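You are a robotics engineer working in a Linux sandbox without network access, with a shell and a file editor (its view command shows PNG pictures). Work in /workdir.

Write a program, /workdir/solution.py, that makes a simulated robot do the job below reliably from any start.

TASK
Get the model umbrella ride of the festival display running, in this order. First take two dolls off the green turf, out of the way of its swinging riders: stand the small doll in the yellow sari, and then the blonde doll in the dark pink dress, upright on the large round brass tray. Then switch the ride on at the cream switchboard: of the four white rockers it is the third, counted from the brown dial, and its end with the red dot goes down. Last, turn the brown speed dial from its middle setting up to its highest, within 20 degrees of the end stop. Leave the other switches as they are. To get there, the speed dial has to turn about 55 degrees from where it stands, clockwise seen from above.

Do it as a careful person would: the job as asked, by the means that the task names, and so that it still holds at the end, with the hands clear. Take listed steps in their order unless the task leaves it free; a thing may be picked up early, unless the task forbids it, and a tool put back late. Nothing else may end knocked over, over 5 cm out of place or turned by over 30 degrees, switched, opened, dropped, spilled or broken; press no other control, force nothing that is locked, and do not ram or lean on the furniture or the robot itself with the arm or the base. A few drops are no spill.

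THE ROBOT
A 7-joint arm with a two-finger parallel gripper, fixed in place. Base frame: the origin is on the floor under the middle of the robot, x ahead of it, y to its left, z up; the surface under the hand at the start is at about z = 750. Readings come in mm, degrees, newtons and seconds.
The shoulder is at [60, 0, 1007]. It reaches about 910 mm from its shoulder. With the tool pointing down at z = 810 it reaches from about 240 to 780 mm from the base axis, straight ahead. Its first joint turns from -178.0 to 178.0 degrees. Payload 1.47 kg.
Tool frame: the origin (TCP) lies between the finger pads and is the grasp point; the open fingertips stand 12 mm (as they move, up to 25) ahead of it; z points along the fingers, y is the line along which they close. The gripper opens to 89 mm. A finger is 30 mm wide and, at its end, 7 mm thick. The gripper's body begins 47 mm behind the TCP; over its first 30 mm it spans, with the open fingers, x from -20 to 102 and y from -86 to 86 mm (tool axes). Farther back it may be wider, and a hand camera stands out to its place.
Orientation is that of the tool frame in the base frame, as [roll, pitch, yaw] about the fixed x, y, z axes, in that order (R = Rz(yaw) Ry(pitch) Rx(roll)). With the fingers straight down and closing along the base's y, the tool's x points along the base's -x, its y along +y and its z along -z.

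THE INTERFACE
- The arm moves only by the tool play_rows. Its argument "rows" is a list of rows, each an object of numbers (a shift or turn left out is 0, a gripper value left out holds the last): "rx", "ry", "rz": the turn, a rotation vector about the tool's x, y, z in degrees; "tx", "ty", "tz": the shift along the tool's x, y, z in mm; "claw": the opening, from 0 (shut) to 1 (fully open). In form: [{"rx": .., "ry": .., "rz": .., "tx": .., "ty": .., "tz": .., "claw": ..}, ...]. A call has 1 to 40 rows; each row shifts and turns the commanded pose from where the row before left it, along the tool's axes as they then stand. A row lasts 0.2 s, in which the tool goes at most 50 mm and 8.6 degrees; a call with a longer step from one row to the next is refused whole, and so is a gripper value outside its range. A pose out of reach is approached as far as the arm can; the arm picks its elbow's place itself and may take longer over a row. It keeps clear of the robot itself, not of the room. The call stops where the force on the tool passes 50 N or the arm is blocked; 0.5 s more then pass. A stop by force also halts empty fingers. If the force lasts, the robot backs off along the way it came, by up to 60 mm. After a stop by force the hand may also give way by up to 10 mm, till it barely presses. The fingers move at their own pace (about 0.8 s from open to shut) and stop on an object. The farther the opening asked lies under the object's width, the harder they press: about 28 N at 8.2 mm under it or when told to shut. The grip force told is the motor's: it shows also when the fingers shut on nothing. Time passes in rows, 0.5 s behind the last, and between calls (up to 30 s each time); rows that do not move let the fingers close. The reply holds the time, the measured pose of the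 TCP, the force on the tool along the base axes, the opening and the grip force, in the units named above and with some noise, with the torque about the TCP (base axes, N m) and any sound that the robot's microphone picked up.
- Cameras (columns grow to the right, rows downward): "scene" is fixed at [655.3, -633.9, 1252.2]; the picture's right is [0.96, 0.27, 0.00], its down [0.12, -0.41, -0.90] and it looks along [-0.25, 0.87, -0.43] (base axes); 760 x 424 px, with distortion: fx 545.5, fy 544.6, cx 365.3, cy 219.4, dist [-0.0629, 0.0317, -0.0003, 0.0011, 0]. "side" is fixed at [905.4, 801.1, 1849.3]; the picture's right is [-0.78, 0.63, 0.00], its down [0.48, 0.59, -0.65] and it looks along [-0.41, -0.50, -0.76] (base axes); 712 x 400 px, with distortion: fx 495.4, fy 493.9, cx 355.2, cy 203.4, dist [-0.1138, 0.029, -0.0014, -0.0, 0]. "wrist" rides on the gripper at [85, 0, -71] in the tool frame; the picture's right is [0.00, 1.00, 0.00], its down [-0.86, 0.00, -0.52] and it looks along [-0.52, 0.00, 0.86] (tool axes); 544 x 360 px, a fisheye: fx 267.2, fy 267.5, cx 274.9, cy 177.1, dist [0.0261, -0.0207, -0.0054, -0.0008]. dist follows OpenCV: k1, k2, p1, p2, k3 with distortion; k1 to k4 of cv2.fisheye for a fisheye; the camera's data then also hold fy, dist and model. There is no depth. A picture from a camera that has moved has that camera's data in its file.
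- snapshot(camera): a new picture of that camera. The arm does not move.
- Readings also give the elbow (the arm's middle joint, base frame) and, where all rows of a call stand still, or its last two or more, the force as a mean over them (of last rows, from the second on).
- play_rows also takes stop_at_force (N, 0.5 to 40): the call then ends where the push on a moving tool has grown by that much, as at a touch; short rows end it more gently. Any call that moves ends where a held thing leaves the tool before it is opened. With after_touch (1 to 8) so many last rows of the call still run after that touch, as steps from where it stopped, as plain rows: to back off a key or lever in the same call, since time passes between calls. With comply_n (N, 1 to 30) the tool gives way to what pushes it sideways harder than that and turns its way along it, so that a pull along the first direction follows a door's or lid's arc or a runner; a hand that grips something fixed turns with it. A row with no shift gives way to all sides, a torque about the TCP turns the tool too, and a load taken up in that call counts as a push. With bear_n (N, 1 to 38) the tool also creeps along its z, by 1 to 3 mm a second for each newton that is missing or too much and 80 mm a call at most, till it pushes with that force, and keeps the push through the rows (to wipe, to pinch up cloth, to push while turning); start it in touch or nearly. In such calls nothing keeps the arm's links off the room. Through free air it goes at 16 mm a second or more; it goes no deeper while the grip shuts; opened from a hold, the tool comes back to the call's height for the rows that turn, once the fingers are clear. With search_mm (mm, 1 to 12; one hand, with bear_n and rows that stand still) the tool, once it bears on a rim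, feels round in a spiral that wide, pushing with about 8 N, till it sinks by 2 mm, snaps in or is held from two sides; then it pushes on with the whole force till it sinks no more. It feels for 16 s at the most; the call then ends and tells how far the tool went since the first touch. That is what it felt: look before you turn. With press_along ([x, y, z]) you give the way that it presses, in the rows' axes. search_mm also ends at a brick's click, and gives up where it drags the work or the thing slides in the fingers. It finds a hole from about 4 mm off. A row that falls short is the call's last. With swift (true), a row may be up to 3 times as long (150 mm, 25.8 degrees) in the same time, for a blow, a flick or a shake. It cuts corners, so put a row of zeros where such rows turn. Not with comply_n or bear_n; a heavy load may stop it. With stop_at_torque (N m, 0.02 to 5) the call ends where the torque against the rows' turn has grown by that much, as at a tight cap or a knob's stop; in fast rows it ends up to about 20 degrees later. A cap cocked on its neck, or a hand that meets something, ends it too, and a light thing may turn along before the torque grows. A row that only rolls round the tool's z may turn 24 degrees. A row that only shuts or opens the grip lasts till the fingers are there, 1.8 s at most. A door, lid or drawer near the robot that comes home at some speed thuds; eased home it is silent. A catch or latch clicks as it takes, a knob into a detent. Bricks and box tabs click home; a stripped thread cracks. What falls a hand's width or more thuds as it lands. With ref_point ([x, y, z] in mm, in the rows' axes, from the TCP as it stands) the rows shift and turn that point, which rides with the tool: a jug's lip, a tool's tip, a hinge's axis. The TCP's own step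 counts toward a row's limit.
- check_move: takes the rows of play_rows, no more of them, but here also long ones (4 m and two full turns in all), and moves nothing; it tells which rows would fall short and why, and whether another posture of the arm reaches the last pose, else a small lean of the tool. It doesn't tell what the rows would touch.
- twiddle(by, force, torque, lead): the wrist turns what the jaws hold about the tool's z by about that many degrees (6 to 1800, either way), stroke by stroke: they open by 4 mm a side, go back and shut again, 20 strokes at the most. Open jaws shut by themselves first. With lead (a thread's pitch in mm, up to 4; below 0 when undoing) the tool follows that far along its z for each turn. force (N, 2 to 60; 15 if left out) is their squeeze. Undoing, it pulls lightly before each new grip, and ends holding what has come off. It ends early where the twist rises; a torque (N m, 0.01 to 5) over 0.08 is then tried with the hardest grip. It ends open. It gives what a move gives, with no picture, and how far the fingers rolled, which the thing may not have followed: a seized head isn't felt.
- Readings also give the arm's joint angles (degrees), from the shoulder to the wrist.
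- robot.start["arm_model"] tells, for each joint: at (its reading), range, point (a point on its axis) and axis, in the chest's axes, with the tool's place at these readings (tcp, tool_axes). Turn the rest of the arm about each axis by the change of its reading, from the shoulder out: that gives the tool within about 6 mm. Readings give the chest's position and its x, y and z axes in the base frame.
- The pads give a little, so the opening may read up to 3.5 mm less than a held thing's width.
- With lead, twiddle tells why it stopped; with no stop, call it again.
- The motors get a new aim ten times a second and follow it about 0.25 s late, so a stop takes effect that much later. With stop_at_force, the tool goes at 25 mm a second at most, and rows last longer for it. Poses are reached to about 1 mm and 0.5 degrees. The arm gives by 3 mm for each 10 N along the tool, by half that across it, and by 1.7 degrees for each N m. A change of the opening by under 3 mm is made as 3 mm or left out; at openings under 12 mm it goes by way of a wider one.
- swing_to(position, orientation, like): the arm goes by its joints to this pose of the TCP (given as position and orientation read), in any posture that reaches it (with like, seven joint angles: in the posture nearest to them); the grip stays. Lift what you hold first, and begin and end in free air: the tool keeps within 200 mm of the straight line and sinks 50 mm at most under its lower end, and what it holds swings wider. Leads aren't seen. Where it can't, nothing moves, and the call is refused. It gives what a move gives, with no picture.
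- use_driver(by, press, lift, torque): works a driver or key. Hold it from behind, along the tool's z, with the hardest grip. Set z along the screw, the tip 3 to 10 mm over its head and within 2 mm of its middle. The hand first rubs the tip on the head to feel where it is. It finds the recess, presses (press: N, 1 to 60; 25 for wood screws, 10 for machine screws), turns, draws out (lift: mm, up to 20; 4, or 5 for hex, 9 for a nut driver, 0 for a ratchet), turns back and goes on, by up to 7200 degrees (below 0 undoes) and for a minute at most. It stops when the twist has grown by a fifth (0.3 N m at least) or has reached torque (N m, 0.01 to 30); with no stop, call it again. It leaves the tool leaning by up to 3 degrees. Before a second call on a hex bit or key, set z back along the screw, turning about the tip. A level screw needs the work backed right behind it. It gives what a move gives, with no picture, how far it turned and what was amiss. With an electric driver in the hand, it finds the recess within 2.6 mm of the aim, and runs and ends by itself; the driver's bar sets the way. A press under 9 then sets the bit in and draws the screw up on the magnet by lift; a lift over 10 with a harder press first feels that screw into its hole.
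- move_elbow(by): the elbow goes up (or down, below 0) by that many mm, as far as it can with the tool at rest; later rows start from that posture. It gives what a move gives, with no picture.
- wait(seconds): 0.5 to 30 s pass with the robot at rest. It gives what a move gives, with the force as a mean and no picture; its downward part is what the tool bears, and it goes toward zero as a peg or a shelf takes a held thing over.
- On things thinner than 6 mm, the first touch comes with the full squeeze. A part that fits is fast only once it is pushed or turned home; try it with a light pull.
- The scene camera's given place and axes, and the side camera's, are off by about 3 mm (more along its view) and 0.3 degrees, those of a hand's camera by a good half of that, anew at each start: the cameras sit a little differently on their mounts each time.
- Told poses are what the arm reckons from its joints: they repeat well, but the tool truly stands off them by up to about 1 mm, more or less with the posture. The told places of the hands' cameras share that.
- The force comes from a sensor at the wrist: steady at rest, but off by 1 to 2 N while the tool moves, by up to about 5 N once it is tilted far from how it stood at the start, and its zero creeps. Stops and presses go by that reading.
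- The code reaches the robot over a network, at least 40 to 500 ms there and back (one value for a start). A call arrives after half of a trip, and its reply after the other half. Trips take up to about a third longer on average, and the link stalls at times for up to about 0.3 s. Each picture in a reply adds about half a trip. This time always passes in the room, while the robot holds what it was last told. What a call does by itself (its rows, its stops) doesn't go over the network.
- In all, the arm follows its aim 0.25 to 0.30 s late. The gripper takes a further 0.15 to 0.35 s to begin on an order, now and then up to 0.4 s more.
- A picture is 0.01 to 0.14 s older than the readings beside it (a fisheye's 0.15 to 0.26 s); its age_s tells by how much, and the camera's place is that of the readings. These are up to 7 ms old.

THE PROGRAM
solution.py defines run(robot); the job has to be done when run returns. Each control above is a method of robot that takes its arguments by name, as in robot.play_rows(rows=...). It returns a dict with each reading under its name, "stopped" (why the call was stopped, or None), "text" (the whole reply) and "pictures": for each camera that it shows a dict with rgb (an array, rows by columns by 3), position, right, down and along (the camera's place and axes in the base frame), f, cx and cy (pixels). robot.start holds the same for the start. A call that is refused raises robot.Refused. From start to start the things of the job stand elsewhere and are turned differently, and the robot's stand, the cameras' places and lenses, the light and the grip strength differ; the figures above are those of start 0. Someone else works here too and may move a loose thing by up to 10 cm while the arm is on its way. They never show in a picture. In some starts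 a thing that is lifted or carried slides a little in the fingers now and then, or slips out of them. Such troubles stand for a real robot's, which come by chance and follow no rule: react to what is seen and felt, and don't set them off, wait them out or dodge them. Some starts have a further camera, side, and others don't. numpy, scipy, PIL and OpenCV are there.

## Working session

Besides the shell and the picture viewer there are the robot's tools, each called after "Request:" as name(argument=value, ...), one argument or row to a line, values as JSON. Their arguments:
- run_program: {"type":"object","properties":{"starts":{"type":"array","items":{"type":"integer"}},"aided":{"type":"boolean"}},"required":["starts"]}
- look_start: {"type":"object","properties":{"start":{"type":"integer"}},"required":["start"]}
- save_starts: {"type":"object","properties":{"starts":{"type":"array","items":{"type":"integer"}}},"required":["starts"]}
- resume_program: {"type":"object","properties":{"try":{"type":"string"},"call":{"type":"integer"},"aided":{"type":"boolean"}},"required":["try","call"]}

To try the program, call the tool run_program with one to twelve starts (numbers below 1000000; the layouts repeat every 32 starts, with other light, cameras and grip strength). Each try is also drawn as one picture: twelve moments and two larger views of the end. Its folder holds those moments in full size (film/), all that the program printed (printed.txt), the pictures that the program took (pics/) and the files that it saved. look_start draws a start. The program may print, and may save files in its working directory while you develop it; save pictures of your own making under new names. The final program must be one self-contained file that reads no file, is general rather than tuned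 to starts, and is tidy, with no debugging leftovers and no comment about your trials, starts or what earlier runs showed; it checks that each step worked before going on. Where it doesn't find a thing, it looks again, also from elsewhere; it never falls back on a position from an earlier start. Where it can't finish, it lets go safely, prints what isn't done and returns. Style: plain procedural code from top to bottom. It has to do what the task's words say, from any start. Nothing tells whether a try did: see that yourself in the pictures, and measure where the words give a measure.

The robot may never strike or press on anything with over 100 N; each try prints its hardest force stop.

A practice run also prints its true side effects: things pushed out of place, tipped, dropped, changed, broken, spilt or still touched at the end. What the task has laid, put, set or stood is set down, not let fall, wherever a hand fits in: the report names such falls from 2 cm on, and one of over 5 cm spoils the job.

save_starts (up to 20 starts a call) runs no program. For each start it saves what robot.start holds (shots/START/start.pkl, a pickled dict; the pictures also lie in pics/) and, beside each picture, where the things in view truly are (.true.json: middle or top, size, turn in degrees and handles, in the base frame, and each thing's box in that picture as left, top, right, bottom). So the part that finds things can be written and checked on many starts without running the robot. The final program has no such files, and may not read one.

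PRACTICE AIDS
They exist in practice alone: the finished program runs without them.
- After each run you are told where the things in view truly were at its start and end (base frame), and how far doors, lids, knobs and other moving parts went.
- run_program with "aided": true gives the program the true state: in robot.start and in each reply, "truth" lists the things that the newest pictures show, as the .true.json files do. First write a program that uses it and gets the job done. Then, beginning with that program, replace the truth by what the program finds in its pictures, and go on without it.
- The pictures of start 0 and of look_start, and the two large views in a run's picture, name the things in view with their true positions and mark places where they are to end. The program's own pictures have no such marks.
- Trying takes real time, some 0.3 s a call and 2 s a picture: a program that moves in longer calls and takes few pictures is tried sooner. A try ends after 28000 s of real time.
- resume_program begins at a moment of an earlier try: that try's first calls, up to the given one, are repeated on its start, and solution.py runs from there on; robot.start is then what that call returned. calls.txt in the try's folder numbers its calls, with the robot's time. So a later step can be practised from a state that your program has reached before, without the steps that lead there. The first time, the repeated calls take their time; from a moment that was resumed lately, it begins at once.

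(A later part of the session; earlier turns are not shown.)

```bash
cd /workdir && cat dev/src/c_see.py
```

```text
# ---------------------------------------------------------------- pictures

def lens_radius(picture, angle):
    k, square = picture["dist"], angle * angle
    return angle * (1 + square * (k[0] + square * (k[1] + square * (k[2] + square * k[3]))))


def project(view, points):
    """Picture columns and rows of points."""
    x, y, z = np.moveaxis((points - view.eye).astype(np.float32) @ view.frame, -1, 0)
    across = np.hypot(x, y) + 1e-6
    scale = lens_radius(view.lens, np.minimum(np.arctan2(across, z), 1.5)) / across
    return (view.lens["cx"] + view.lens["f"] * scale * x,
            view.lens["cy"] + view.lens["fy"] * scale * y)


def pixel_index(view, points):
    """Flat index of the pixel that shows each point; a border pixel if none does."""
    u, v = project(view, points)
    height, width = view.valid.shape
    return np.clip(v + 0.5, 0, height - 1).astype(int) * width \
        + np.clip(u + 0.5, 0, width - 1).astype(int)


def sample(view, image, points):
    """The image's values at a 2-D array of points, and whether the view shows them."""
    u, v = project(view, points)
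    values = cv2.remap(image, u.astype(np.float32), v.astype(np.float32), cv2.INTER_LINEAR)
    return values, view.valid.ravel()[pixel_index(view, points)]


def make_view(ctx, picture):
    """A wrist picture with its rays and a mask that leaves out the hand and the lens's rim."""
    frame = np.array([picture["right"], picture["down"], picture["along"]], np.float32).T
    view = SimpleNamespace(lens=picture, eye=np.array(picture["position"], float), frame=frame)
    rows, columns = np.indices(picture["rgb"].shape[:2], np.float32)
    x, y = (columns - picture["cx"]) / picture["f"], (rows - picture["cy"]) / picture["fy"]
    radius, angles = np.hypot(x, y) + 1e-6, np.linspace(0.0, 1.4, 100)
    angle = np.interp(radius, lens_radius(picture, angles), angles).astype(np.float32)
    view.rays = np.dstack([x / radius * np.sin(angle), y / radius * np.sin(angle),
                           np.cos(angle)]) @ frame.T
    valid = np.zeros(radius.shape, np.uint8)
    valid[1:-22, 1:-1] = radius[1:-22, 1:-1] < 1.04
    half, tip = ctx.opening / 2, fingertip(ctx.opening)
    finger = [(half - 2, tip), (half + 9, tip), (half - 2, tip - 45), (half + 20, tip - 45)]
    link = [(half, tip - 43), (half + 22, tip - 43), (0, -62), (0.6 * half + 62, -66)]
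    for side in (-1, 1):
        for outline in (finger, link):
            corners = np.array([(x, side * y, z) for x in (-16, 16) for y, z in outline])
            pixels = np.column_stack(project(view, ctx.place + corners @ ctx.axes.T))
            cv2.fillConvexPoly(valid, cv2.convexHull(pixels.round().astype(np.int32)), 0)
    view.valid = valid > 0
    view.colour = colour_features(picture["rgb"], ctx.gains)
    return view


def colour_features(rgb, gains):
    """The picture in the three measures that COLOURS uses."""
    smooth = cv2.GaussianBlur(rgb.astype(np.float32), (0, 0), 0.8)
    r, g, b = np.moveaxis(np.minimum(smooth * np.float32(gains), 255.0), -1, 0)
    total = r + g + b + 30.0
    return np.dstack([(r - g) / total, (g - b) / total, np.log(total)])


def balance_white(ctx, views):
    """Take the camera's colour cast out, going by the turf."""
    pixels = np.vstack([cv2.blur(view.lens["rgb"], (5, 5))[view.valid] for view in views])
    r, g, b = pixels.T.astype(float)
    turf = (g > 1.15 * r) & (b > 1.1 * r) & (b < 1.25 * g) & (g > 25)
    if turf.sum() > 5000:
        median = np.median(pixels[turf], 0)
        gains = np.array([0.72, 1.0, 1.02]) / median
        ctx.gains = gains / gains.min()
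        for view in views:
            view.colour = colour_features(view.lens["rgb"], ctx.gains)


def likeness(colour, name):
    """Density of these colours under the named colour's (heavy-tailed) distribution."""
    mean, spread = np.float32(COLOURS[name])
    return (1 + (((colour - mean) / spread) ** 2).sum(-1) / 8) ** -5.5 / spread.prod()


def level_points(xs, ys, z):
    return np.dstack([*np.meshgrid(xs, ys, indexing="ij"), np.full((len(xs), len(ys)), z)])


def top_view(views, images, points):
    """Mean of the views' images on a level grid of points, and how many views show each."""
    total, count = 0.0, 0.0
    for view, image in zip(views, images):
        values, shown = sample(view, image.astype(np.float32), points)
        total, count = total + values * shown, count + shown
    return total / np.maximum(count, 1), count


def ring_mean(values, count, inner, outer):
    """Mean of the values seen in a ring (radii in cells) round each cell, and the share seen."""
    span = np.arange(-int(outer), int(outer) + 1)
    radius = np.hypot(span, span[:, None])
    ring = ((radius >= inner) & (radius <= outer)).astype(float)
    seen = np.minimum(count, 1.0)
    total, share = (cv2.filter2D(image, -1, ring / ring.sum(), borderType=cv2.BORDER_CONSTANT)
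                    for image in (values * seen, seen))
    return total / np.maximum(share, 0.05), share


def peak(points, score):
    best = np.unravel_index(np.argmax(score), score.shape)
    return points[best], score[best]


# ---------------------------------------------------------------- turf and tray

def cell_of(points):
    return (np.clip((points[..., 0] - GRID_X[0]) / CELL + 0.5, 0, len(GRID_X) - 1).astype(int),
            np.clip((points[..., 1] - GRID_Y[0]) / CELL + 0.5, 0, len(GRID_Y) - 1).astype(int))


def in_reach(ctx, points):
    return np.linalg.norm(points[..., :2] - ctx.shoulder[:2], axis=-1) < REACH


def map_turf(views):
    """The grid cells that the turf covers."""
    green = [likeness(v.colour, "turf") > 3 * likeness(v.colour, "any") for v in views]
    share, _ = top_view(views, green, level_points(GRID_X, GRID_Y, TURF_Z))
    labels, _ = ndimage.label(ndimage.binary_opening(share > 0.5, np.ones((2, 2))))
    patches = ((labels > 0) & (np.bincount(labels.ravel())[labels] >= 25)).astype(np.uint8)
    if not patches.any():
        raise Trouble("the turf is not to be seen")
    return cv2.fillConvexPoly(patches, cv2.convexHull(cv2.findNonZero(patches)), 1) > 0


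def find_tray(views, known=None):
    """Middle of the tray: a yellow rim of the right size with nothing yellow round it.

    A known middle is kept unless the views speak against it.
    """
    step = 3.0
    points = level_points(np.arange(50.0, 900.0, step), np.arange(-800.0, 900.0, step), TRAY_RIM_Z)
    yellow = [np.clip((view.colour[..., 1] - 0.05) / 0.06, 0, 1) for view in views]
    share, count = top_view(views, yellow, points)
    inside, seen = ring_mean(share, count, (TRAY_RADIUS - 14) / step, TRAY_RADIUS / step)
    outside, _ = ring_mean(share, count, (TRAY_RADIUS + 2) / step, (TRAY_RADIUS + 16) / step)
    contrast = (inside - outside) * np.minimum(seen / 0.4, 1)
    needed = 0.4
    if known is not None:
        away = np.linalg.norm(points[..., :2] - known[:2], axis=-1)
        needed = max(needed, 2.0 * contrast[away < 6.0].max())
        contrast = contrast * (away < 160.0)
    middle, best = peak(points, contrast)
    return np.array([*middle[:2], TRAY_Z]) if best > needed else known


def off_middle(ctx, points):
    """Level distance of points from the tray's middle."""
    return np.linalg.norm(points[..., :2] - ctx.tray[:2], axis=-1)


def over_tray(ctx, points, margin=0.0):
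    return off_middle(ctx, points) < TRAY_RADIUS + margin


def ground_height(ctx, points):
    return np.where(over_tray(ctx, points), TRAY_Z,
                    np.where(ctx.turf[cell_of(points)], TURF_Z, TABLE_Z))


def ground_hits(view):
    """Where each pixel's ray meets the table."""
    length = (TURF_Z - view.eye[2]) / np.minimum(view.rays[..., 2], -0.01)
    return view.eye + view.rays * length[..., None]


def ground_likeness(ctx, view):
    """Density of each pixel's colour if it shows the bare turf, table or tray."""
    hits = ground_hits(view)
    inland = ndimage.binary_erosion(ctx.turf, iterations=2, border_value=1)[cell_of(hits)]
    bare = np.maximum(likeness(view.colour, "marble"), likeness(view.colour, "glare"))
    bare = likeness(view.colour, "turf") + bare * ~inland
    return bare + likeness(view.colour, "brass") * over_tray(ctx, hits, 15.0)


# ---------------------------------------------------------------- ball models

def make_skin(balls, spacing):
    """Points spread over the outside of a heap of balls."""
    centres, radii = np.array([b[:3] for b in balls], float), np.array([b[3] for b in balls], float)
    parts = []
    for k, (centre, radius) in enumerate(zip(centres, radii)):
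        count = max(int(4 * np.pi * (radius / spacing) ** 2), 8)
        z, turn = (2 * np.arange(count) + 1) / count - 1, np.arange(count) * 2.39996
        normals = np.column_stack([np.sqrt(1 - z * z) * np.cos(turn),
                                   np.sqrt(1 - z * z) * np.sin(turn), z])
        parts.append(np.column_stack([centre + radius * normals, normals,
                                      np.full((count, 2), [4 * np.pi * radius ** 2 / count, k])]))
    rows = np.vstack(parts).astype(np.float32)
    tangents = ((centres - rows[:, None, :3]) ** 2).sum(-1) - radii ** 2
    outside = tangents.min(1) > -0.1
    rows, names = rows[outside], sorted({b[4] for b in balls})
    return SimpleNamespace(
        points=rows[:, :3], normals=rows[:, 3:6], areas=rows[:, 6], names=names,
        colours=np.array([names.index(balls[int(k)][4]) for k in rows[:, 7]]),
        to_centres=(centres - rows[:, None, :3]).transpose(0, 2, 1).astype(np.float32),
        tangents=np.sqrt(np.maximum(tangents[outside], 0.0)).astype(np.float32))


def colour_odds(ctx, view, names):
    """For each named colour and pixel: log odds that it shows that colour, not the scene."""
    other = likeness(view.colour, "any")
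    ground = ground_likeness(ctx, view)
    sunlit = np.minimum(likeness(view.colour, "glare") + likeness(view.colour, "brass"), ground)
    odds = [np.log((0.8 * likeness(view.colour, name) + 0.2 * other + 0.5 * sunlit * (name in PALE))
                   / (0.4 * other + 0.6 * ground)) for name in names]
    return (np.clip(odds, -2.5, 2.5) * view.valid).reshape(len(names), -1).astype(np.float32)


def match(evidence, skin, places, turns):
    """For each pose of a skin: the odds summed over the pixels it covers, and their number."""
    total, pixels = np.zeros(len(places)), np.zeros(len(places))
    for first in range(0, len(places), 1000):
        part = slice(first, first + 1000)
        points = np.einsum("pij,mj->mpi", turns[part], skin.points, optimize=True) + places[part]
        for view, odds in evidence:
            eyes = np.einsum("pji,pj->pi", turns[part], view.eye - places[part])
            sight = eyes.astype(np.float32) - skin.points[:, None]
            distance = np.linalg.norm(sight, axis=-1)
            sight /= distance[..., None]
            hidden = (sight @ skin.to_centres > skin.tangents[:, None]).any(-1)
            index = pixel_index(view, points)
            size = (sight @ skin.normals[..., None])[..., 0] * skin.areas[:, None] \
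                * (view.lens["f"] / distance) ** 2 * (view.valid.ravel()[index] & ~hidden)
            total[part] += (size * odds[skin.colours[:, None], index]).sum(0)
            pixels[part] += size.sum(0)
    return total, pixels


def fitness(total, pixels):
    """Mean odds over a model's pixels, marked down where these are few."""
    return total / (pixels + 300.0)


def resting(ctx, skin, middles, turns):
    """Foot points of models with their hub over these middles, as far off the ground as these."""
    places = middles - turns @ HUB
    places[:, 2] = ground_height(ctx, middles) + np.maximum(middles[:, 2] - TURF_Z, 0.0)
    tipped = turns[:, 2, 2] < 0.999
    places[tipped, 2] -= (turns[tipped, 2] @ skin.points.T).min(1)
    return places


def climb(ctx, evidence, skin, middles, turns, free, steps):
    """Improve poses by shifting and turning them (upright only, unless free) in finer steps."""
    moves = np.eye(6) if free else np.eye(6)[[0, 1, 5]]
    moves = np.vstack([np.zeros(6), moves, -moves])
    for step in steps:
        spun = Rotation.from_rotvec(moves[:, 3:] * 2.0 * step, degrees=True).as_matrix()
        for _ in range(8):
            new_middles = (middles[:, None] + step * moves[:, :3]).reshape(-1, 3)
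            new_turns = (turns[:, None] @ spun).reshape(-1, 3, 3)
            total, pixels = match(evidence, skin, resting(ctx, skin, new_middles, new_turns),
                                  new_turns)
            choice = total.reshape(len(middles), -1).argmax(1)
            best = choice + len(moves) * np.arange(len(middles))
            middles, turns = new_middles[best], new_turns[best]
            if not choice.any():
                break
    return middles, turns, total[best], pixels[best]


def leaders(middles, scores, count, apart):
    """Indices of the best poses, no more than three of them at one spot."""
    chosen = []
    for k in np.argsort(-scores)[:2000]:
        if (np.linalg.norm(middles[chosen] - middles[k], axis=-1) < apart).sum() < 3:
            chosen.append(k)
        if len(chosen) == count:
            break
    return chosen


def standing_turns():
    return np.array([about(UP, a) for a in range(0, 360, 60)])


def lying_turns():
    return np.array([about(UP, a) @ about([0, 1, 0], 95.0) @ about(UP, b)
                     for a in range(0, 360, 24) for b in range(0, 360, 90)])


def likely_spots(evidence, spots, heights, count):
    """The spots above which the views show most of the wanted colours."""
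    probes = spots[:, None] + np.array(heights, float)[:, None] * UP
    index = [pixel_index(view, probes) for view, _ in evidence]
    total = sum(odds.max(0)[i].sum(1) for (_, odds), i in zip(evidence, index))
    shown = sum(view.valid.ravel()[i].sum(1) for (view, _), i in zip(evidence, index))
    return spots[np.argsort(-total / (shown + len(heights) / 2))[:count]]


def locate(ctx, views, balls, spots, kinds, may_lean=False):
    """The pose in which a model best explains the views, starting from these spots and turns."""
    rough, fine = make_skin(balls, 14.0), make_skin(balls, 5.0)
    evidence = [(view, colour_odds(ctx, view, rough.names)) for view in views]
    lying = kinds[0][2, 2] < 0.999
    spots = likely_spots(evidence, spots, [15, 35] if lying else [ball[2] for ball in balls],
                         max(6000 // len(kinds), 250))
    middles, turns = np.repeat(spots, len(kinds), 0), np.tile(kinds, (len(spots), 1, 1))
    scores = fitness(*match(evidence, rough, resting(ctx, rough, middles, turns), turns))
    best = leaders(middles, scores, 15, 40.0)
    middles, turns, total, pixels = climb(ctx, evidence, rough, middles[best], turns[best],
                                          lying, (8.0, 4.0))
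    spot = middles[np.argmax(fitness(total, pixels))]
    near = np.flatnonzero(np.linalg.norm(middles - spot, axis=1) < 40.0)
    turns = (turns[near[np.argsort(-total[near])[:2]], None]
             @ np.array([about(UP, a) for a in (0, 90, 180, 270)])).reshape(-1, 3, 3)
    middles = np.tile(spot, (len(turns), 1))
    for steps in ((6.0, 3.0), (1.5, 0.7)):
        middles, turns, total, pixels = climb(ctx, evidence, fine, middles, turns, lying, steps)
        best = [np.argmax(total)]
        middles, turns, total, pixels = middles[best], turns[best], total[best], pixels[best]
    if may_lean:
        leant = climb(ctx, evidence, fine, middles, turns, True, (6.0, 3.0, 1.5))
        if leant[2][0] > 1.1 * total[0]:
            middles, turns, total, pixels = leant
    return SimpleNamespace(place=resting(ctx, fine, middles, turns)[0], turn=turns[0],
                           total=total[0], fitness=fitness(total, pixels)[0])


def spots_near(ctx, middle, radius):
    """Ground points within reach round a middle."""
    points = level_points(np.arange(150.0, 1050.0, 14.0), np.arange(-850.0, 950.0, 14.0), TURF_Z)
    close = np.linalg.norm(points[..., :2] - middle[:2], axis=-1) < radius
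    return points[close & in_reach(ctx, points)]


def find_ride(ctx, views):
    """The ride's foot: where its white canopy explains the most pixels, or None."""
    skin, spots = make_skin(CANOPY_BALLS, 14.0), spots_near(ctx, ctx.shoulder, REACH)
    evidence = [(view, colour_odds(ctx, view, skin.names)) for view in views]
    total, _ = match(evidence, skin, spots, np.tile(np.eye(3), (len(spots), 1, 1)))
    spots = spots_near(ctx, spots[np.argmax(total)], 20.0)
    ride = locate(ctx, views, CANOPY_BALLS, spots, standing_turns())
    return ride.place if ride.fitness > 0.8 else None


# ---------------------------------------------------------------- the blonde doll's head

def head_outline(view, centres, shape, scale):
    """Points round the outline of a head at each centre, drawn larger or smaller by scale."""
    way = np.linalg.solve(shape, (view.eye - centres).T).T
    distance = np.linalg.norm(way, axis=1, keepdims=True)
    way /= distance
    side = np.cross(way, np.linalg.solve(shape, view.frame[:, 0]))
    side /= np.linalg.norm(side, axis=1, keepdims=True)
    angles = np.radians(np.arange(0.0, 360.0, 5.0))[:, None, None]
    rim = np.cos(angles) * side + np.sin(angles) * np.cross(way, side)
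    return centres + (way / distance + scale * np.sqrt(1 - distance ** -2) * rim) @ shape.T


def find_crown(view, centre):
    """The camera's ray to where the hair of the head near this centre runs out from, or None."""
    grey = np.log(view.lens["rgb"].mean(-1) + 20.0)
    strands = ndimage.gaussian_filter(grey, 0.8) - ndimage.gaussian_filter(grey, 3.0)
    down, right = np.gradient(strands)
    slope, span = right + 1j * down, np.arange(-40, 41)
    strength = np.abs(slope) ** 2 / (np.abs(slope) ** 2 + 1e-5)
    spoke = span + 1j * span[:, None]
    weight = ((np.abs(spoke) > 3) & (np.abs(spoke) < 40)) / (np.abs(spoke) + 8)
    score = sum(cv2.filter2D(strength * wave(order * np.angle(slope)), -1,
                             weight * wave(order * np.angle(1j * spoke)))
                for order in (2, 4, 6) for wave in (np.cos, np.sin))
    ray, score = peak(view.rays, score * covered(view, [(*centre, 30.0)]) / weight.sum())
    return ray if score > 0.5 else None


def find_head(view, centres, shape):
    """Index of the centre at which the head's outline lies best on edges of the picture."""
    rgb = cv2.GaussianBlur(view.lens["rgb"].astype(np.float32), (0, 0), 0.8)
    inside, outside = (sample(view, rgb, head_outline(view, centres, shape, scale))[0]
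                       for scale in (0.97, 1.03))
    edge = np.linalg.norm(inside - outside, axis=-1)
    return np.argmax((edge / (edge + 40.0)).mean(0))


# ---------------------------------------------------------------- switchboard

def brownness(view):
    return (view.colour[..., 0] > 0.075) & (view.colour[..., 2] < 6.25)


def paleness(view):
    return (np.abs(view.colour[..., :2] - 0.015).max(-1) < 0.05) & (view.colour[..., 2] > 6.1)


def find_dial(ctx, views, xs, ys):
    """Middle of the dial's top: a brown disc on a pale face, somewhere on this grid."""
    step = xs[1] - xs[0]
    points = level_points(xs, ys, DIAL_TOP_Z - 6.0)
    brown, count = top_view(views, [brownness(view) for view in views], points)
    pale, _ = top_view(views, [paleness(view) for view in views], points)
    disc, seen = ring_mean(brown, count, 0.0, DIAL_RADIUS / step)
    ring, around = ring_mean(pale, count, (DIAL_RADIUS + 2) / step, (DIAL_RADIUS + 15) / step)
    middle, score = peak(points, disc * ring * (seen > 0.95) * (around > 0.5)
                         * ctx.turf[cell_of(points)])
    return np.array([*middle[:2], DIAL_TOP_Z]) if score > 0.35 else None


def board_points(dial, direction, along, across, z):
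    """Points at these distances from the dial, along the row of rockers and to its left."""
    return np.array([*dial[:2], z]) + along[:, None, None] * heading(direction) \
        + across[None, :, None] * heading(direction + 90.0)


def find_row(views, dial):
    """Azimuth from the dial in which the pale board runs on."""
    pale = [paleness(view) for view in views]
    across = np.array([-80.0, -70.0, -40.0, -20.0, 20.0, 40.0, 70.0, 80.0])
    directions = np.arange(-180.0, 180.0, 2.0)
    points = np.vstack([board_points(dial, d, np.arange(40.0, 231.0, 10.0), across, BOARD_Z)
                        for d in directions])
    share = top_view(views, pale, points)[0].reshape(len(directions), -1, len(across)).mean(1)
    return directions[np.argmax(share @ np.where(np.abs(across) < 50.0, 1.0, -0.5))]


def find_marks(view, dial, direction):
    """The four rockers' red marks, counted from the dial, or None."""
    points = board_points(dial, direction, np.arange(30.0, 250.0, 0.5),
                          np.arange(-35.0, 35.0, 0.5), MARK_Z)
    rgb, shown = sample(view, view.lens["rgb"].astype(np.float32), points)
    red = cv2.GaussianBlur(rgb @ np.float32([1.0, -1.6, 0.6]), (0, 0), sigmaX=2.0, sigmaY=4.0)
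    around = np.max([np.roll(red, shift, axis) for axis, far in ((0, 18), (1, 10))
                     for shift in (-far, far)], 0)
    dash = (red - around) * ndimage.binary_erosion(shown, iterations=20)
    tops = np.argwhere(dash == ndimage.maximum_filter(dash, size=(50, 140)))
    tops = tops[np.argsort(-dash[tuple(tops.T)])[:4]]
    tops = tops[np.argsort(tops[:, 0])]
    marks = points[tuple(tops.T)]
    if len(marks) < 4 or dash[tuple(tops.T)].min() < 2.5:
        return None
    pitches, sides = np.diff(marks @ heading(direction)), marks @ heading(direction + 90.0)
    return marks if np.ptp(pitches) < 6.0 and np.ptp(sides) < 14.0 else None


def read_pointer(view, dial):
    """Azimuth of the white line on the dial's top, or None."""
    angles = np.arange(-180.0, 180.0, 1.0)
    spokes = np.arange(4.0, 15.0)[:, None, None] * np.array([heading(a) for a in angles])
    light, shown = sample(view, view.colour[..., 2].copy(), dial + spokes)
    light = ndimage.gaussian_filter1d(light.mean(0), 4.0, mode="wrap")
    if not shown.all() or light.max() - np.median(light) < 0.15:
        return None
    return angles[np.argmax(light)]


# ---------------------------------------------------------------- obstacles

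def covered(view, balls):
    """The pixels that look at any of the balls (x, y, z, radius)."""
    mask = np.zeros(view.valid.shape, bool)
    for *centre, radius in balls:
        way = centre - view.eye
        mask |= view.rays @ way > np.sqrt(max(way @ way - radius ** 2, 0.0))
    return mask


def bare_pixels(ctx, view):
    """The pixels that surely show the bare turf, table or tray."""
    edge = ndimage.morphological_gradient(ctx.turf.astype(np.uint8), size=5) > 0
    bare = ground_likeness(ctx, view) > 0.5 * likeness(view.colour, "any")
    bare |= ndimage.binary_closing(bare, np.ones((7, 7))) & edge[cell_of(ground_hits(view))]
    bare = ndimage.binary_opening(bare & view.valid, np.ones((5, 5)))
    return ndimage.binary_erosion(bare, iterations=2)


def voxel_pixels(view, voxels):
    """Flat index of the pixel that shows each of the voxels that are set."""
    return pixel_index(view, np.argwhere(voxels) * CELL + GRID_CORNER)


def carve(ctx, voxels, view):
    """Clear the voxels that the view shows to be empty: those in front of bare ground."""
    voxels[voxels.copy()] = ~bare_pixels(ctx, view).ravel()[voxel_pixels(view, voxels)]


def map_solids(ctx, views, known):
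    """The voxels filled by what stands about, apart from the tray and the known balls.

    What is not seen to be empty counts as an obstacle if it reaches down to the
    ground, or if it is green like a leaf.
    """
    near_turf = ndimage.distance_transform_edt(~ctx.turf, sampling=CELL) < 265.0
    left = np.repeat(near_turf[..., None], len(GRID_Z), 2)
    for view in views:
        carve(ctx, left, view)
    filled, leafy = np.zeros((2, *left.shape), int)
    for view in views:
        other = ndimage.binary_erosion(view.valid, iterations=5) \
            & ~covered(view, known + [0, 0, 0, 12]) & ~over_tray(ctx, ground_hits(view), 15.0)
        leaf = other & (view.colour[..., 0] < -0.03) & (view.colour[..., 1] > 0.06)
        index = voxel_pixels(view, left)
        filled[left] += other.ravel()[index]
        leafy[left] += leaf.ravel()[index]
    ground = level_points(GRID_X, GRID_Y, 0.0)[:, :, None, :2]
    apart = (np.linalg.norm(ground - known[:, :2], axis=-1) > known[:, 3] + 5.0).all(-1)
    standing = np.logical_and.accumulate(left, axis=2) & (filled >= 2) & apart[..., None]
    return standing | ((leafy >= 2) & (2 * leafy >= filled))
```

```bash
cd /workdir && cat dev/src/d_plan.py; cat dev/spy.py; cat dev/drop.py; cat dev/lib2.py; cat dev/show.py
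```

```text
# ---------------------------------------------------------------- planning

def hand_balls(opening):
    """Balls (x, y, z, radius) in the tool frame that cover the hand and wrist."""
    half, tip = opening / 2, fingertip(opening)
    balls = [(90, 0, -78, 25), (60, 0, -110, 14), (-45, 0, -107, 28), (0, 0, -160, 45),
             (0, 0, -205, 50), (0, 0, -247, 50)]
    for side in (-1, 1):
        balls += [(x, side * (half + 5), z, 9) for x in (-8, 8) for z in (tip - 7, tip - 25)]
        balls += [(0, side * (half + 10), -35, 16), (0, side * (0.6 * half + 43), -68, 17),
                  (0, side * 22, -78, 36), (0, side * 15, -115, 40)]
    return np.array(balls, float)


def placed_balls(balls, place, turn):
    """A model's balls (x, y, z, radius) in this pose."""
    return np.array([[*(place + turn @ ball[:3]), ball[3]] for ball in balls])


def doll_balls(dolls):
    """The balls of those dolls whose place is known."""
    heaps = [placed_balls(doll.balls, doll.pose.place, doll.pose.turn)
             for doll in dolls if doll.pose]
    return np.vstack(heaps + [np.zeros((0, 4))])


def map_room(ctx, ride_radius):
    """Work out each voxel's distance from the nearest thing that stands about."""
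    ground = level_points(GRID_X, GRID_Y, 0.0)
    from_ride = np.linalg.norm(ground[..., :2] - ctx.ride[:2], axis=-1)
    along, across = ((ground - ctx.dial) @ heading(ctx.row + a) for a in (0.0, 90.0))
    seen = ndimage.grey_opening((ctx.solids * GRID_Z).max(2), size=(2, 2))
    heights = np.max([seen, 1045.0 * (from_ride < ride_radius), 1095.0 * (from_ride < 55.0),
                      815.0 * ((np.abs(along - 100.0) < 150.0) & (np.abs(across) < 60.0))], 0)
    ctx.room = ndimage.distance_transform_edt(GRID_Z > heights[..., None], sampling=CELL) - CELL / 2


def clearance(ctx, dolls, centres, radii):
    """Gap between each ball and the obstacles, among which these dolls count."""
    index = (centres.reshape(-1, 3) - GRID_CORNER) / CELL
    gap = ndimage.map_coordinates(ctx.room, index.T, order=1, mode="nearest")
    gap = gap.reshape(centres.shape[:-1]) + np.maximum(centres[..., 2] - GRID_Z[-1], 0)
    for *centre, radius in doll_balls(dolls):
        gap = np.minimum(gap, np.linalg.norm(centres - centre, axis=-1) - radius)
    return gap - radii


def hand_clearance(ctx, dolls, places, axes, opening, load=None):
    """Least gap of the hand and its load (balls in the tool frame) in each pose."""
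    hand = hand_balls(opening)
    balls = hand if load is None else np.vstack([hand, load])
    centres = places[..., None, :] + balls[:, :3] @ np.swapaxes(axes, -1, -2)
    over_rim = over_tray(ctx, centres, 12.0) & ~over_tray(ctx, centres, -28.0)
    floor = np.where(over_rim, TRAY_RIM_Z, TURF_Z)
    above_floor = (centres[..., 2] - balls[:, 3] - floor)[..., :len(hand)].min(-1)
    return np.minimum(np.minimum(clearance(ctx, dolls, centres, balls[:, 3]),
                                 column_clearance(ctx, centres, balls[:, 3])).min(-1),
                      3.0 * above_floor)


def column_clearance(ctx, centres, radii):
    """Gap between each ball and the robot's own column."""
    beside = np.linalg.norm(centres[..., :2] - ctx.shoulder[:2], axis=-1) - 75.0
    return np.maximum(beside, centres[..., 2] - ctx.shoulder[2] - 60.0) - radii


def arm_clearance(ctx, dolls, postures):
    """Least gap of the arm, from above the elbow to the wrist, in each posture."""
    points, hinges = forward(ctx, postures.reshape(-1, 7))[:2]
    arm = np.stack([points[:, joint] + along * hinges[:, 4] + aside * hinges[:, hinge]
                    for joint, along, hinge, aside in ARM_BALLS], 1)
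    gap = np.min([clearance(ctx, dolls, arm, ARM_RADIUS), column_clearance(ctx, arm, ARM_RADIUS),
                  arm[..., 2] - ARM_RADIUS - TRAY_RIM_Z], (0, 2))
    return gap.reshape(postures.shape[:-1])


def crowding(gap):
    """Cost of a gap: nothing when wide, steep when narrow."""
    return (np.maximum(45.0 - gap, 0) / 12.0) ** 2 + 2.0 * np.maximum(8.0 - gap, 0)


def strain(ctx, postures):
    """Cost of joints near their ends and of a stretched, folded or swung-out elbow."""
    low, high = np.array(ctx.robot.start["arm_model"]["range"]).T
    to_end, elbow = np.minimum(postures - low, high - postures).min(-1), postures[..., 3]
    swung = np.abs(np.sin(np.radians(postures[..., 1:3])).prod(-1))
    excess = [(22.0 - to_end) / 8.0, (60.0 - elbow) / 12.0, (elbow - 136.0) / 7.0,
              (swung - 0.5) / 0.2]
    return (np.maximum(excess, 0.0) ** 2).sum(0)


def rank_poses(ctx, dolls, places, axes, opening, load=None, back=0.0):
    """Cost of being in each pose, and back from it along the fingers; inf if it is not possible."""
    postures, short = easy_postures(ctx, places, axes)
    gap = np.minimum(hand_clearance(ctx, dolls, places, axes, opening, load),
                     arm_clearance(ctx, dolls, postures))
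    cost = strain(ctx, postures)
    if back:
        places = places - back * axes[:, :, 2]
        behind, missed = inverse(ctx, postures, places, axes, 8)
        gap = np.min([gap, hand_clearance(ctx, dolls, places, axes, opening),
                      arm_clearance(ctx, dolls, behind)], 0)
        cost, short = np.maximum(cost, strain(ctx, behind)), np.maximum(short, missed)
    cost = cost + crowding(gap) + np.abs(postures - ctx.joints).max(1) / 150.0
    return np.where((short < 1.0) & (gap > 0.0), cost, np.inf)


def rank_routes(ctx, dolls, routes, load=None):
    """Cost of each route (a list of poses) from the present pose; inf if it is not clear."""
    start = [(ctx.place, ctx.axes)]
    paths = [start + interpolate(start + route, 25.0, 5.0) for route in routes]
    paths = [path + path[-1:] * (max(map(len, paths)) - len(path)) for path in paths]
    places, axes = (np.array([[pose[k] for pose in path] for path in paths]) for k in (0, 1))
    postures, short = trace(ctx, places, axes)
    gaps = np.minimum(hand_clearance(ctx, dolls, places, axes, ctx.opening, load),
                      arm_clearance(ctx, dolls, postures))
    steps = np.abs(np.diff(postures, axis=1)).max(-1)
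    cost = crowding(gaps.min(1)) + 0.05 * (crowding(gaps[:, 1:]) * (steps > 0.05)).sum(1) \
        + strain(ctx, postures[:, 1:]).max(1) + steps.sum(1) / 100.0 \
        + (steps.max(1) / 15.0) ** 2 + np.minimum(short, 20.0)
    clear = gaps.min(1) >= np.minimum(4.0, np.minimum(gaps[:, 0], gaps[:, -1]) - 4.0)
    return np.where(clear, cost, np.inf)


def best_route(ctx, routes, costs):
    """The cheapest route that the robot says it can follow, or None."""
    return next((routes[k] for k in cheapest(costs, 12) if can_move(ctx, routes[k])), None)


def crossings(start, goal):
    """Ways across from start to goal, straight or round a bend: the three poses of each."""
    (p0, r0), (p1, r1) = start, goal
    across = np.cross(UP, p1 - p0)
    across /= max(np.linalg.norm(across), 1.0)
    turn = wrap(bearing(r1[:, 1]) - bearing(r0[:, 1]))
    ways = []
    for bend in (0.0, -60.0, 60.0, -130.0, 130.0, -210.0, 210.0):
        for swung in (turn, turn - 360.0 * np.sign(turn))[:1 + (abs(turn) > 120.0)]:
            halves = [about(UP, swung / 2) @ r0, about(UP, -swung / 2) @ r1]
            middle = Rotation.from_matrix(halves).mean().as_matrix()
            ways.append([start, ((p0 + p1) / 2 + bend * across, middle), goal])
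    return ways


def hanging(balls, axes):
    """How far balls in the tool frame reach below the TCP, for each set of tool axes."""
    return (balls[:, 3] - axes[:, 2] @ balls[:, :3].T).max(1)


def low_route(ctx, dolls, way, load):
    """The way with a load, raised only where something has to be passed over, and its cost."""
    path = [way[0]] + interpolate(way, 30.0, 10.0)
    places, axes = np.array([p for p, _ in path]), np.array([r for _, r in path])
    places[:, 2] = TURF_Z + CARRY_LIFT + hanging(load, axes)
    lifts = np.arange(0.0, 241.0, 20.0)
    raised = places[:, None] + lifts[:, None] * UP
    gaps = hand_clearance(ctx, dolls, raised, axes[:, None], ctx.opening, load)
    stretch = np.linalg.norm(raised - WRIST * axes[:, None, :, 2] - ctx.shoulder, axis=-1)
    costs = crowding(gaps) + lifts / 25.0 + 2.0 * np.maximum(stretch - ARM_LENGTH, 0.0)
    climbs = (np.abs(lifts - lifts[:, None]) / 40.0) ** 2
    for k in range(len(path) - 2, -1, -1):
        costs[k] += (costs[k + 1] + climbs).min(1)
    levels = [np.argmin(costs[0])]
    for row in costs[1:]:
        levels.append(np.argmin(row + climbs[levels[-1]]))
    route = [(raised[k, level], axes[k]) for k, level in enumerate(levels)]
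    return route + [way[-1]], lifts[levels].max() / 40.0 + lifts[levels].sum() / 400.0


def route_to(ctx, dolls, goal):
    """A clear route for the empty hand: straight, or up, across and down."""
    start = (ctx.place, ctx.axes)
    routes = [[goal]]
    for z in (1000.0, 1090.0, TRAVEL_Z):
        ends = [(np.array([*place[:2], max(z, place[2])]), axes) for place, axes in (start, goal)]
        routes += [way + [goal] for way in crossings(*ends)]
    return best_route(ctx, routes, rank_routes(ctx, dolls, routes))


def high_pose(ctx, azimuth, radius=430.0, tilt=38.0, turn=0.0):
    """A pose well above everything, with the camera looking down."""
    place = ctx.shoulder + radius * heading(azimuth)
    place[2] = TRAVEL_Z + (radius - 430.0) / 10.0
    return place, tool_axes(azimuth + turn, tilt)


def pose_above(ctx, place, axes):
    """The high pose on the way to or from this pose, with the hand turned much the same."""
    azimuth = bearing(place - ctx.shoulder)
    turn = wrap(bearing(axes[:, 1]) + 90.0 - azimuth)
    return high_pose(ctx, azimuth, turn=np.clip(turn, -80.0, 80.0))


def withdraw(ctx):
    """Take the empty hand up above everything, edging out bit by bit where it has to."""
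    shifts = 60.0 * combinations([-1, 0, 1], [-1, 0, 1], [0.2, 1]).T
    for _ in range(6):
        if ctx.place[2] > TRAVEL_Z - 25.0:
            return
        goal = pose_above(ctx, ctx.place, ctx.axes)
        outer = high_pose(ctx, bearing(ctx.place - ctx.shoulder), 560.0, 70.0)
        route = route_to(ctx, ctx.dolls, goal) or route_to(ctx, ctx.dolls, outer)
        if route is None:
            routes = [[(ctx.place + shift, ctx.axes)] for shift in shifts]
            left = np.linalg.norm(ctx.place + shifts - goal[0], axis=1)
            route = best_route(ctx, routes, rank_routes(ctx, ctx.dolls, routes) + left / 8.0)
        if route is None:
            break
        move(ctx, route)
    swing(ctx, *goal)


def travel(ctx, goals):
    """Bring the empty hand to the first of the poses that it can get to, and tell which.

    A long way, a wide turn, or a way that fails, goes by a fresh posture high up.
    """
    for k, (place, axes) in enumerate(goals):
        near = np.linalg.norm((place - ctx.place)[:2]) < 300.0 and axes[:, 1] @ ctx.axes[:, 1] > 0.0
        route = route_to(ctx, ctx.dolls, (place, axes)) if near else None
        if route is None:
            withdraw(ctx)
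            swing(ctx, *pose_above(ctx, place, axes))
            route = route_to(ctx, ctx.dolls, (place, axes))
        if route:
            go(ctx, route)
            return k
    return None


def cheapest(costs, count):
    """Indices of the lowest costs that are finite."""
    return [k for k in np.argsort(costs)[:count] if np.isfinite(costs[k])]


def viewpoints(ctx, target, distance, elevation, earlier):
    """Poses from which the camera sees the target, the best first and unlike the earlier views."""
    side, higher, farther, turn, tilt = combinations(
        range(0, 360, 20), [-12, 0, 12], [1.0, 1.3], range(-75, 76, 15), [15, 30, 45, 60])
    slope = np.radians(elevation + higher)
    level = np.array([heading(a) for a in side])
    outward = level * np.cos(slope)[:, None] + np.outer(np.sin(slope), UP)
    eyes = target + distance * farther[:, None] * outward
    axes = np.array([tool_axes(*a) for a in zip(bearing((eyes - ctx.shoulder).T) + turn, tilt)])
    right, down, ahead = (-outward[:, None] @ axes @ ctx.camera_axes)[:, 0].T
    sideways, upward = np.degrees(np.arctan2([right, -down], ahead))
    cost = (sideways / 30.0) ** 2 + ((upward - 8.0) / 12.0) ** 2 + (higher / 12.0) ** 2 \
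        + 6.0 * (farther - 1.0) + (turn / 75.0) ** 2
    for view in earlier:
        before = (view.eye - target) / np.linalg.norm(view.eye - target)
        cost += np.maximum(42.0 - np.degrees(np.arccos(np.minimum(outward @ before, 1.0))), 0) / 4.0
    keep = (np.abs(sideways) < 38.0) & (upward > -4.0) & (upward < 22.0)
    eyes, axes, outward, cost = eyes[keep], axes[keep], outward[keep], cost[keep]
    sight = target + outward[:, None] * np.linspace(70.0, distance, 8)[:, None]
    cost += 0.5 * crowding(clearance(ctx, [], sight, 0.0).min(1))
    places = eyes - axes @ ctx.camera
    cost += rank_poses(ctx, ctx.dolls, places, axes, FULL_OPENING)
    return [(places[k], axes[k]) for k in cheapest(cost, 4)]


# ---- development logging (not part of the final program)
import pickle, time, traceback, functools
_OUT=[]; _PICS=[]; _S=SimpleNamespace(ctx=None,truth={},depth=0,clock=0)
def _say(s): _OUT.append(f"{_S.clock:6.1f} "+"  "*_S.depth+s)
def _t(n):
    t=_S.truth.get(n)
    return '' if not t else f"[{n[:2]} {t['centre'][0]:.0f},{t['centre'][1]:.0f},{t['foot_top_z'][0]:.0f} y{t['yaw']:.0f} t{t['tilt']}]"
def _fmt(x):
    if isinstance(x,SimpleNamespace):
        if hasattr(x,'fitness'): return f"pose({(x.place+85*x.turn[:,2]).round().astype(int).tolist()} y{bearing(x.turn[:,0]):.0f} t{np.degrees(np.arccos(min(x.turn[2,2],1))):.0f} q{x.fitness:.2f} tot{x.total:.0f})"
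        if hasattr(x,'eye'): return f"view{len(_PICS)-1}"
        if hasattr(x,'sight') and hasattr(x,'axis'):
            c=_S.ctx; a=c.axes@x.axis/np.linalg.norm(x.axis); return f"head c{x.centre.round(1).tolist()} lean{np.degrees(a[:2]).round(1).tolist()} sight{x.sight.round(3).tolist()} view{len(_PICS)-1}"
        if hasattr(x,'stands'): return f"grasp(z{x.hold[2]:.0f} up{x.lift[2]:.0f} az{bearing(x.axes[:,1])+90:.0f} tilt{np.degrees(np.arctan2(x.axes[2,0],-x.axes[2,2])):.0f} {'S' if x.stands else 'R'})"
        return ''
    if isinstance(x,list): return ' '.join(_fmt(y) for y in x[:1])
    if isinstance(x,np.ndarray): return str(x.round(1).tolist()) if x.size<=3 else (f"az{bearing(x[:,1])-90:.0f} tilt{np.degrees(np.arccos(-x[2,2])):.0f}" if x.shape==(3,3) else str(x[-2].round(1).tolist()))
    return str(x)[:80]
def _wrap(name,state):
    f=globals()[name]
    @functools.wraps(f)
    def g(*a,**k):
        if a and hasattr(a[0],'robot'): _S.ctx=a[0]
        h=getattr(_S.ctx,'held',None); _S.depth+=1; t0=time.process_time()
        try: r=f(*a,**k)
        except Exception as e:
            _S.depth-=1; _say(f"{name} RAISED {e!r}"[:200]); raise
        _S.depth-=1; c=_S.ctx; d=[x for x in a if hasattr(x,'widths')] or ([h.doll] if h else [])
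        if name in('follow_tray','follow_slide') and not r: return r
        n={'the blonde doll':'blonde doll'}.get(d[0].name,'yellow sari doll') if d else None
        _say(f"{name} -> {_fmt(r)}"+(f" tcp{c.place.round().astype(int).tolist()} w{c.opening} g{c.squeeze} J{c.joints.round().astype(int).tolist()}" if state else '')+(' '+_t(n) if n else '')+(f" cpu{time.process_time()-t0:.0f}" if time.process_time()-t0>6 else ''))
        return r
    globals()[name]=g
for _n in 'sighting follow_tray plan_grasps ride_turns read_board read_dial look_at sight_head follow_slide'.split():
    if _n in globals() and _n!='locate': _wrap(_n,False)
for _n in 'approach close_on take carry set_down press_rocker twist_dial survey bring_nearer'.split():
    if _n in globals(): _wrap(_n,True)
class _Spy:
    def __init__(s,r): s._r=r; s.start=r.start; s.Refused=r.Refused; s.n=0
    def __getattr__(s,n):
        def call(**k):
            r=getattr(s._r,n)(**k); s.n+=1; _S.clock=r.get('clock',_S.clock)
            for t in r.get('truth') or []: _S.truth[t['name']]=t
            if (r.get('stopped') or r.get('heard')): _say(f"! call{s.n} {str(r.get('stopped'))[11:62]} heard={r.get('heard')} z={r['position'][2]} F={r['wrist_force']} w={r['gripper_width']} {_t('yellow sari doll')}{_t('blonde doll')}")
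            if n=='snapshot':
                c=_S.ctx; _PICS.append(dict(tag=str(len(_PICS)),cam=k['camera'],pic=r['pictures'][k['camera']],truth=r.get('truth'),place=c.place,axes=c.axes,opening=c.opening,call=s.n))
            return r
        return call
_run=run
def run(robot):
    try: _run(_Spy(robot))
    except Exception: _say(traceback.format_exc()); raise
    finally:
        open('log.txt','w').write('\n'.join(_OUT)+'\n'); pickle.dump(_PICS,open('log.pkl','wb'))
        for d in _S.ctx.dolls: d.views=[]
        pickle.dump({k:v for k,v in vars(_S.ctx).items() if k not in('robot','room','reply','low_views')},open('ctx.pkl','wb'))

_cm=can_move
def can_move(ctx,poses):
    ok=_cm(ctx,poses)
    if not ok and ctx.held: _S.cm=getattr(_S,'cm',0)+1
    return ok
_mv=move
def move(ctx,poses,*a,**k):
    if ctx.held and k.get('turn')==5.0:
        b=held_balls(ctx); hs=[p[2]-hanging(b,r[None])[0]-TURF_Z for p,r in poses]
        _say(f"route n{len(poses)} foot max {max(hs):.0f} mean {np.mean(hs):.0f} refused {getattr(_S,'cm',0)}"); _S.cm=0
    return _mv(ctx,poses,*a,**k)

_MOVES=[]
_mv2=move
def move(ctx,poses,step=40.0,turn=7.0,**k):
    start=(ctx.place,ctx.axes); path=[start]+interpolate([start]+poses,25.0,5.0)
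    j0=ctx.joints.copy()
    post,_=trace(ctx,np.array([[p for p,_ in path]]),np.array([[r for _,r in path]]))
    r=_mv2(ctx,poses,step=step,turn=turn,**k)
    e0=forward(ctx,j0[None])[0][0,3]; ep=forward(ctx,post[0,-1:])[0][0,3]; e1=forward(ctx,ctx.joints[None])[0][0,3]
    _MOVES.append(dict(j0=j0,start=start,poses=poses,j1=ctx.joints.copy(),end=(ctx.place,ctx.axes),pred=post[0,-1],stopped=r,elbow=ctx.reply.get('elbow'),clock=_S.clock))
    sw=abs(np.prod(np.sin(np.radians(ctx.joints[1:3]))))
    gap=99 if ctx.room is None else min(arm_clearance(ctx,[d for d in ctx.dolls if not(ctx.held and d is ctx.held.doll)],np.vstack([post[0],ctx.joints])))
    if np.linalg.norm(ep-e1)>60 or sw>0.75 or gap<20:
        _say(f"ELBOW sw{sw:.2f} gap{gap:.0f} {e0.round().tolist()} -> pred {ep.round().tolist()} real {e1.round().tolist()} J{j0.round().tolist()} -> {ctx.joints.round().tolist()}")
    return r
_run2=run
def run(robot):
    try: _run2(robot)
    finally: pickle.dump(dict(moves=_MOVES,start={k:v for k,v in robot.start.items() if k in('arm_model','chest position','chest axes')}),open('moves.pkl','wb'))

# ---- development test: let each doll fall once on the way
_mv3=move; _dropped=set()
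def move(ctx,poses,step=40.0,turn=7.0,**k):
    h=ctx.held
    if h and turn==5.0 and h.doll.name not in _dropped:
        _dropped.add(h.doll.name)
        g=np.random.default_rng(int(abs(ctx.place).sum()*1000))
        if h.doll.soft and g.uniform()<0.5: return _mv3(ctx,poses,step=step,turn=turn,**k)
        n=max(1,int(len(poses)*g.uniform(0,0.85)**1.5))
        r=_mv3(ctx,poses[:n],step=step,turn=turn,**k)
        if r: return r
        p,a=ctx.place,ctx.axes
        _mv3(ctx,[(p,about(heading(g.uniform(0,360)),22.0 if h.doll.soft else 12.0)@a)])
        grip(ctx,FULL_OPENING); rest(ctx,1.0); _say(f"DROPPED {h.doll.name} at {p.round()}"); _mv3(ctx,[(p,a)])
        return "dropped"
    return _mv3(ctx,poses,step=step,turn=turn,**k)
from lib import *
import pickle
def restore(run):
    n=int(run.split('start')[1])%32; ctx=connect(fake(n if n<20 else 0))
    vars(ctx).update(pickle.load(open(f'/workdir/runs/{run}/ctx.pkl','rb'))); map_room(ctx,RIDE_RADIUS)
    return load(run),ctx
import sys,pickle,cv2,numpy as np
sys.path.insert(0,'/workdir/dev')
from mont import mont
def load(run): return pickle.load(open(f'/workdir/runs/{run}/log.pkl','rb'))
if __name__=='__main__':
    # args: cols scale RUN:i,j ...
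    I=[];T=[]
    for a in sys.argv[3:]:
        r,t=a.split(':'); L=load(r)
        for i in t.split(','): I.append(L[int(i)]['pic']['rgb'][...,::-1].copy()); T.append(f'{r} {i}')
    mont(I,'/workdir/dev/t.png',int(sys.argv[1]),float(sys.argv[2]),T)
```

```bash
cd /workdir && awk '$1>270 && $1<380' runs/036_start1163/log.txt | cut -c1-220; echo ======; awk '$1>330 && $1<410' runs/036_start1174/log.txt | cut -c1-260; echo =====; awk '$1>300 && $1<345' runs/036_start1157/log.txt | cut -c1-260
```

```text
 270.3   approach -> grasp(z145 up0 az216 tilt-10 S) tcp[644, -158, 785] w88.7 g0.0 J[-13, 35, -5, 101, 17, 39, 115] [bl 696,-128,739 y113 t88]
 275.7   close_on -> None tcp[644, -158, 786] w67.7 g27.0 J[-13, 35, -5, 101, 17, 39, 115] [bl 697,-130,738 y113 t88]
 278.8 take -> True tcp[644, -158, 823] w67.7 g27.2 J[-12, 31, -6, 100, 16, 43, 116] [bl 697,-130,775 y113 t87]
 278.8   route n18 foot max 38 mean 38 refused 0
 286.7 carry -> True tcp[356, 43, 938] w66.8 g25.4 J[24, 31, -2, 100, -16, 125, 154] [bl 356,47,789 y99 t2]
 287.8 follow_tray -> True [bl 356,46,789 y99 t2]
 287.8   sight_head -> head c[-4.1, -6.0, 3.4] lean[6.9, 3.3] sight[-0.691, 0.001, 0.723] view29 [bl 356,46,789 y99 t2]
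 287.8 follow_slide -> True [bl 356,46,789 y99 t2]
 287.8   route n8 foot max 138 mean 60 refused 0
 294.5 carry -> True tcp[317, -61, 945] w66.4 g23.9 J[14, 20, -11, 114, -17, 116, 150] [bl 325,-56,794 y81 t5]
 295.6 follow_tray -> True [bl 325,-56,794 y81 t5]
 295.6   sight_head -> head c[-3.1, -6.4, -0.3] lean[1.3, 2.1] sight[-0.708, 0.014, 0.706] view30 [bl 325,-56,794 y81 t5]
 295.6 follow_slide -> True [bl 325,-56,794 y81 t5]
 295.6   route n8 foot max 98 mean 50 refused 0
 301.1 carry -> True tcp[278, -135, 942] w66.1 g22.6 J[5, 18, -19, 117, -17, 114, 146] [bl 288,-131,791 y63 t4]
 302.2 follow_tray -> True [bl 288,-130,791 y63 t4]
 302.2   sight_head -> head c[-2.0, -6.7, -4.0] lean[1.5, 1.1] sight[-0.724, 0.026, 0.689] view31 [bl 288,-130,791 y63 t4]
 302.2 follow_slide -> True [bl 288,-130,791 y63 t4]
 302.2   route n8 foot max 98 mean 48 refused 0
 307.7 carry -> True tcp[239, -186, 941] w66.1 g22.6 J[-10, 24, -28, 111, -7, 118, 145] [bl 251,-185,790 y33 t3]
 308.8 follow_tray -> True [bl 251,-185,790 y33 t3]
 308.8   sight_head -> head c[-3.1, -7.2, -3.7] lean[0.3, 0.2] sight[-0.724, 0.03, 0.689] view32 [bl 251,-185,790 y33 t3]
 315.4   ! call207 row 24: the force on the tool changed by as much as heard=None z=899.5 F=[1.9, 0.1, 0.2] w=66.1 [ye 330,141,754 y62 t0][bl 250,-186,749 y33 t3]
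 322.3 set_down -> None tcp[307, -220, 924] w88.4 g0.1 J[-13, 39, -27, 91, -4, 124, 141] [bl 254,-188,750 y33 t0]
 331.0 look_at -> view33
 340.6 look_at -> view34
 340.6 sighting -> pose([256, -188, 839] y32 t0 q1.09 tot8882) [bl 254,-188,750 y33 t0]
 340.6 sighting -> pose([364, 9, 855] y90 t14 q1.08 tot6682) [ye 330,141,754 y62 t0]
 347.1 look_at -> view35
 356.5 look_at -> view36
 356.5 sighting -> pose([275, 0, 855] y90 t69 q1.42 tot8084) [ye 330,141,754 y62 t0]
 367.8 look_at -> view37
 367.8 sighting -> pose([372, 105, 811] y-131 t119 q1.15 tot8855) [ye 330,141,754 y62 t0]
 378.3 look_at -> view38
 378.3 sighting -> pose([327, 145, 835] y37 t0 q1.88 tot14269) [ye 330,141,754 y62 t0]
======
 335.1   close_on -> None tcp[402, -315, 783] w67.3 g27.4 J[-29, 22, -12, 121, 0, 47, -28] [bl 342,-311,729 y92 t92]
 338.8 take -> True tcp[402, -314, 821] w67.3 g27.4 J[-29, 17, -12, 120, -1, 52, -28] [bl 342,-311,766 y91 t91]
 338.8   route n16 foot max 178 mean 52 refused 0
 350.3 carry -> True tcp[306, -100, 939] w67.3 g27.2 J[-38, 14, -24, 133, 43, 112, -147] [bl 302,-90,793 y135 t2]
 351.6   sight_head -> head c[-4.2, 2.9, 2.6] lean[3.3, 4.2] sight[-0.641, -0.03, 0.767] view34 [bl 302,-90,793 y135 t2]
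 351.6 follow_slide -> True [bl 302,-90,793 y135 t2]
 351.6   route n4 foot max 38 mean 38 refused 0
 355.5 carry -> True tcp[317, -115, 943] w67.3 g27.5 J[-41, 11, -28, 139, 52, 110, -146] [bl 318,-102,796 y120 t4]
 356.9 follow_tray -> True [bl 318,-102,796 y120 t4]
 356.9   sight_head -> head c[-4.9, 2.8, 2.8] lean[2.9, 2.6] sight[-0.638, -0.03, 0.769] view35 [bl 318,-102,796 y120 t4]
 356.9   route n6 foot max 38 mean 38 refused 0
 361.2 carry -> True tcp[324, -21, 942] w67.3 g27.0 J[-33, 6, -20, 145, 51, 106, -146] [bl 320,-14,797 y135 t2]
 362.6 follow_tray -> True [bl 320,-15,796 y135 t3]
 362.6   sight_head -> head c[-3.7, 2.4, 3.7] lean[4.1, 7.1] sight[-0.615, -0.029, 0.788] view36 [bl 320,-15,796 y135 t3]
 362.6 follow_slide -> True [bl 320,-15,796 y135 t3]
 362.6   route n8 foot max 38 mean 38 refused 0
 367.9 carry -> True tcp[324, 70, 942] w66.9 g26.8 J[-24, 10, -11, 146, 55, 108, -149] [bl 319,69,792 y151 t10]
 369.3   sight_head -> head c[-0.9, 2.7, 4.8] lean[1.7, 7.0] sight[-0.579, -0.022, 0.815] view37 [bl 320,69,792 y151 t10]
 369.3 follow_slide -> True [bl 320,69,792 y151 t10]
 375.7   ! call202 row 17: the force on the tool changed by as much as heard=None z=913.0 F=[-0.2, 1.7, 1.6] w=66.9 [ye 439,93,726 y-162 t99][bl 319,69,763 y151 t10]
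 383.7 set_down -> None tcp[329, -10, 910] w88.7 g0.1 J[-31, 24, -14, 133, 47, 113, -154] [bl 336,190,747 y169 t89]
 388.5 look_at -> view38
 394.6 look_at -> view39
 394.6 sighting -> pose([315, -84, 793] y77 t97 q1.57 tot9126) [bl 336,190,747 y169 t89]
 407.4 look_at -> view40
 407.4 sighting -> pose([320, -69, 802] y75 t82 q0.82 tot8554) [bl 336,190,747 y169 t89]
 407.4 sighting -> pose([440, 94, 790] y173 t103 q1.25 tot12719) [ye 439,93,726 y-162 t99]
=====
 301.8   close_on -> None tcp[496, 189, 787] w20.5 g21.2 J[34, 16, -16, 135, 71, 30, 62] [ye 501,238,710 y-25 t104]
 304.9 take -> True tcp[496, 190, 824] w19.4 g28.3 J[35, 9, -17, 137, 62, 31, 71] [ye 500,239,747 y-24 t104]
 304.9   route n18 foot max 38 mean 38 refused 0
 313.2 carry -> True tcp[266, 408, 927] w20.2 g27.9 J[88, 29, -8, 93, -30, 98, 146] [ye 258,409,778 y77 t22]
 320.3   ! call192 row 20: the force on the tool changed by as much as heard=None z=893.2 F=[-0.4, 0.2, 0.8] w=20.2 [ye 258,409,745 y77 t23][bl 864,61,756 y170 t0]
 327.4 set_down -> None tcp[231, 460, 943] w88.9 g0.0 J[90, 38, -7, 76, -28, 107, 145] [ye 260,420,748 y72 t18]
 331.9   ELBOW sw0.39 gap93 [66.0, 221.0, 1206.0] -> pred [46.0, 13.0, 1304.0] real [144.0, 82.0, 1280.0] J[90.0, 38.0, -7.0, 76.0, -28.0, 107.0, 145.0] -> [19.0, 24.0, 108.0, 134.0, -72.0, 100.0, 137.0]
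 333.0 look_at -> view27
 342.9 look_at -> view28
 342.9 sighting -> pose([276, 412, 839] y57 t0 q1.15 tot9068) [ye 260,420,748 y72 t18]
```

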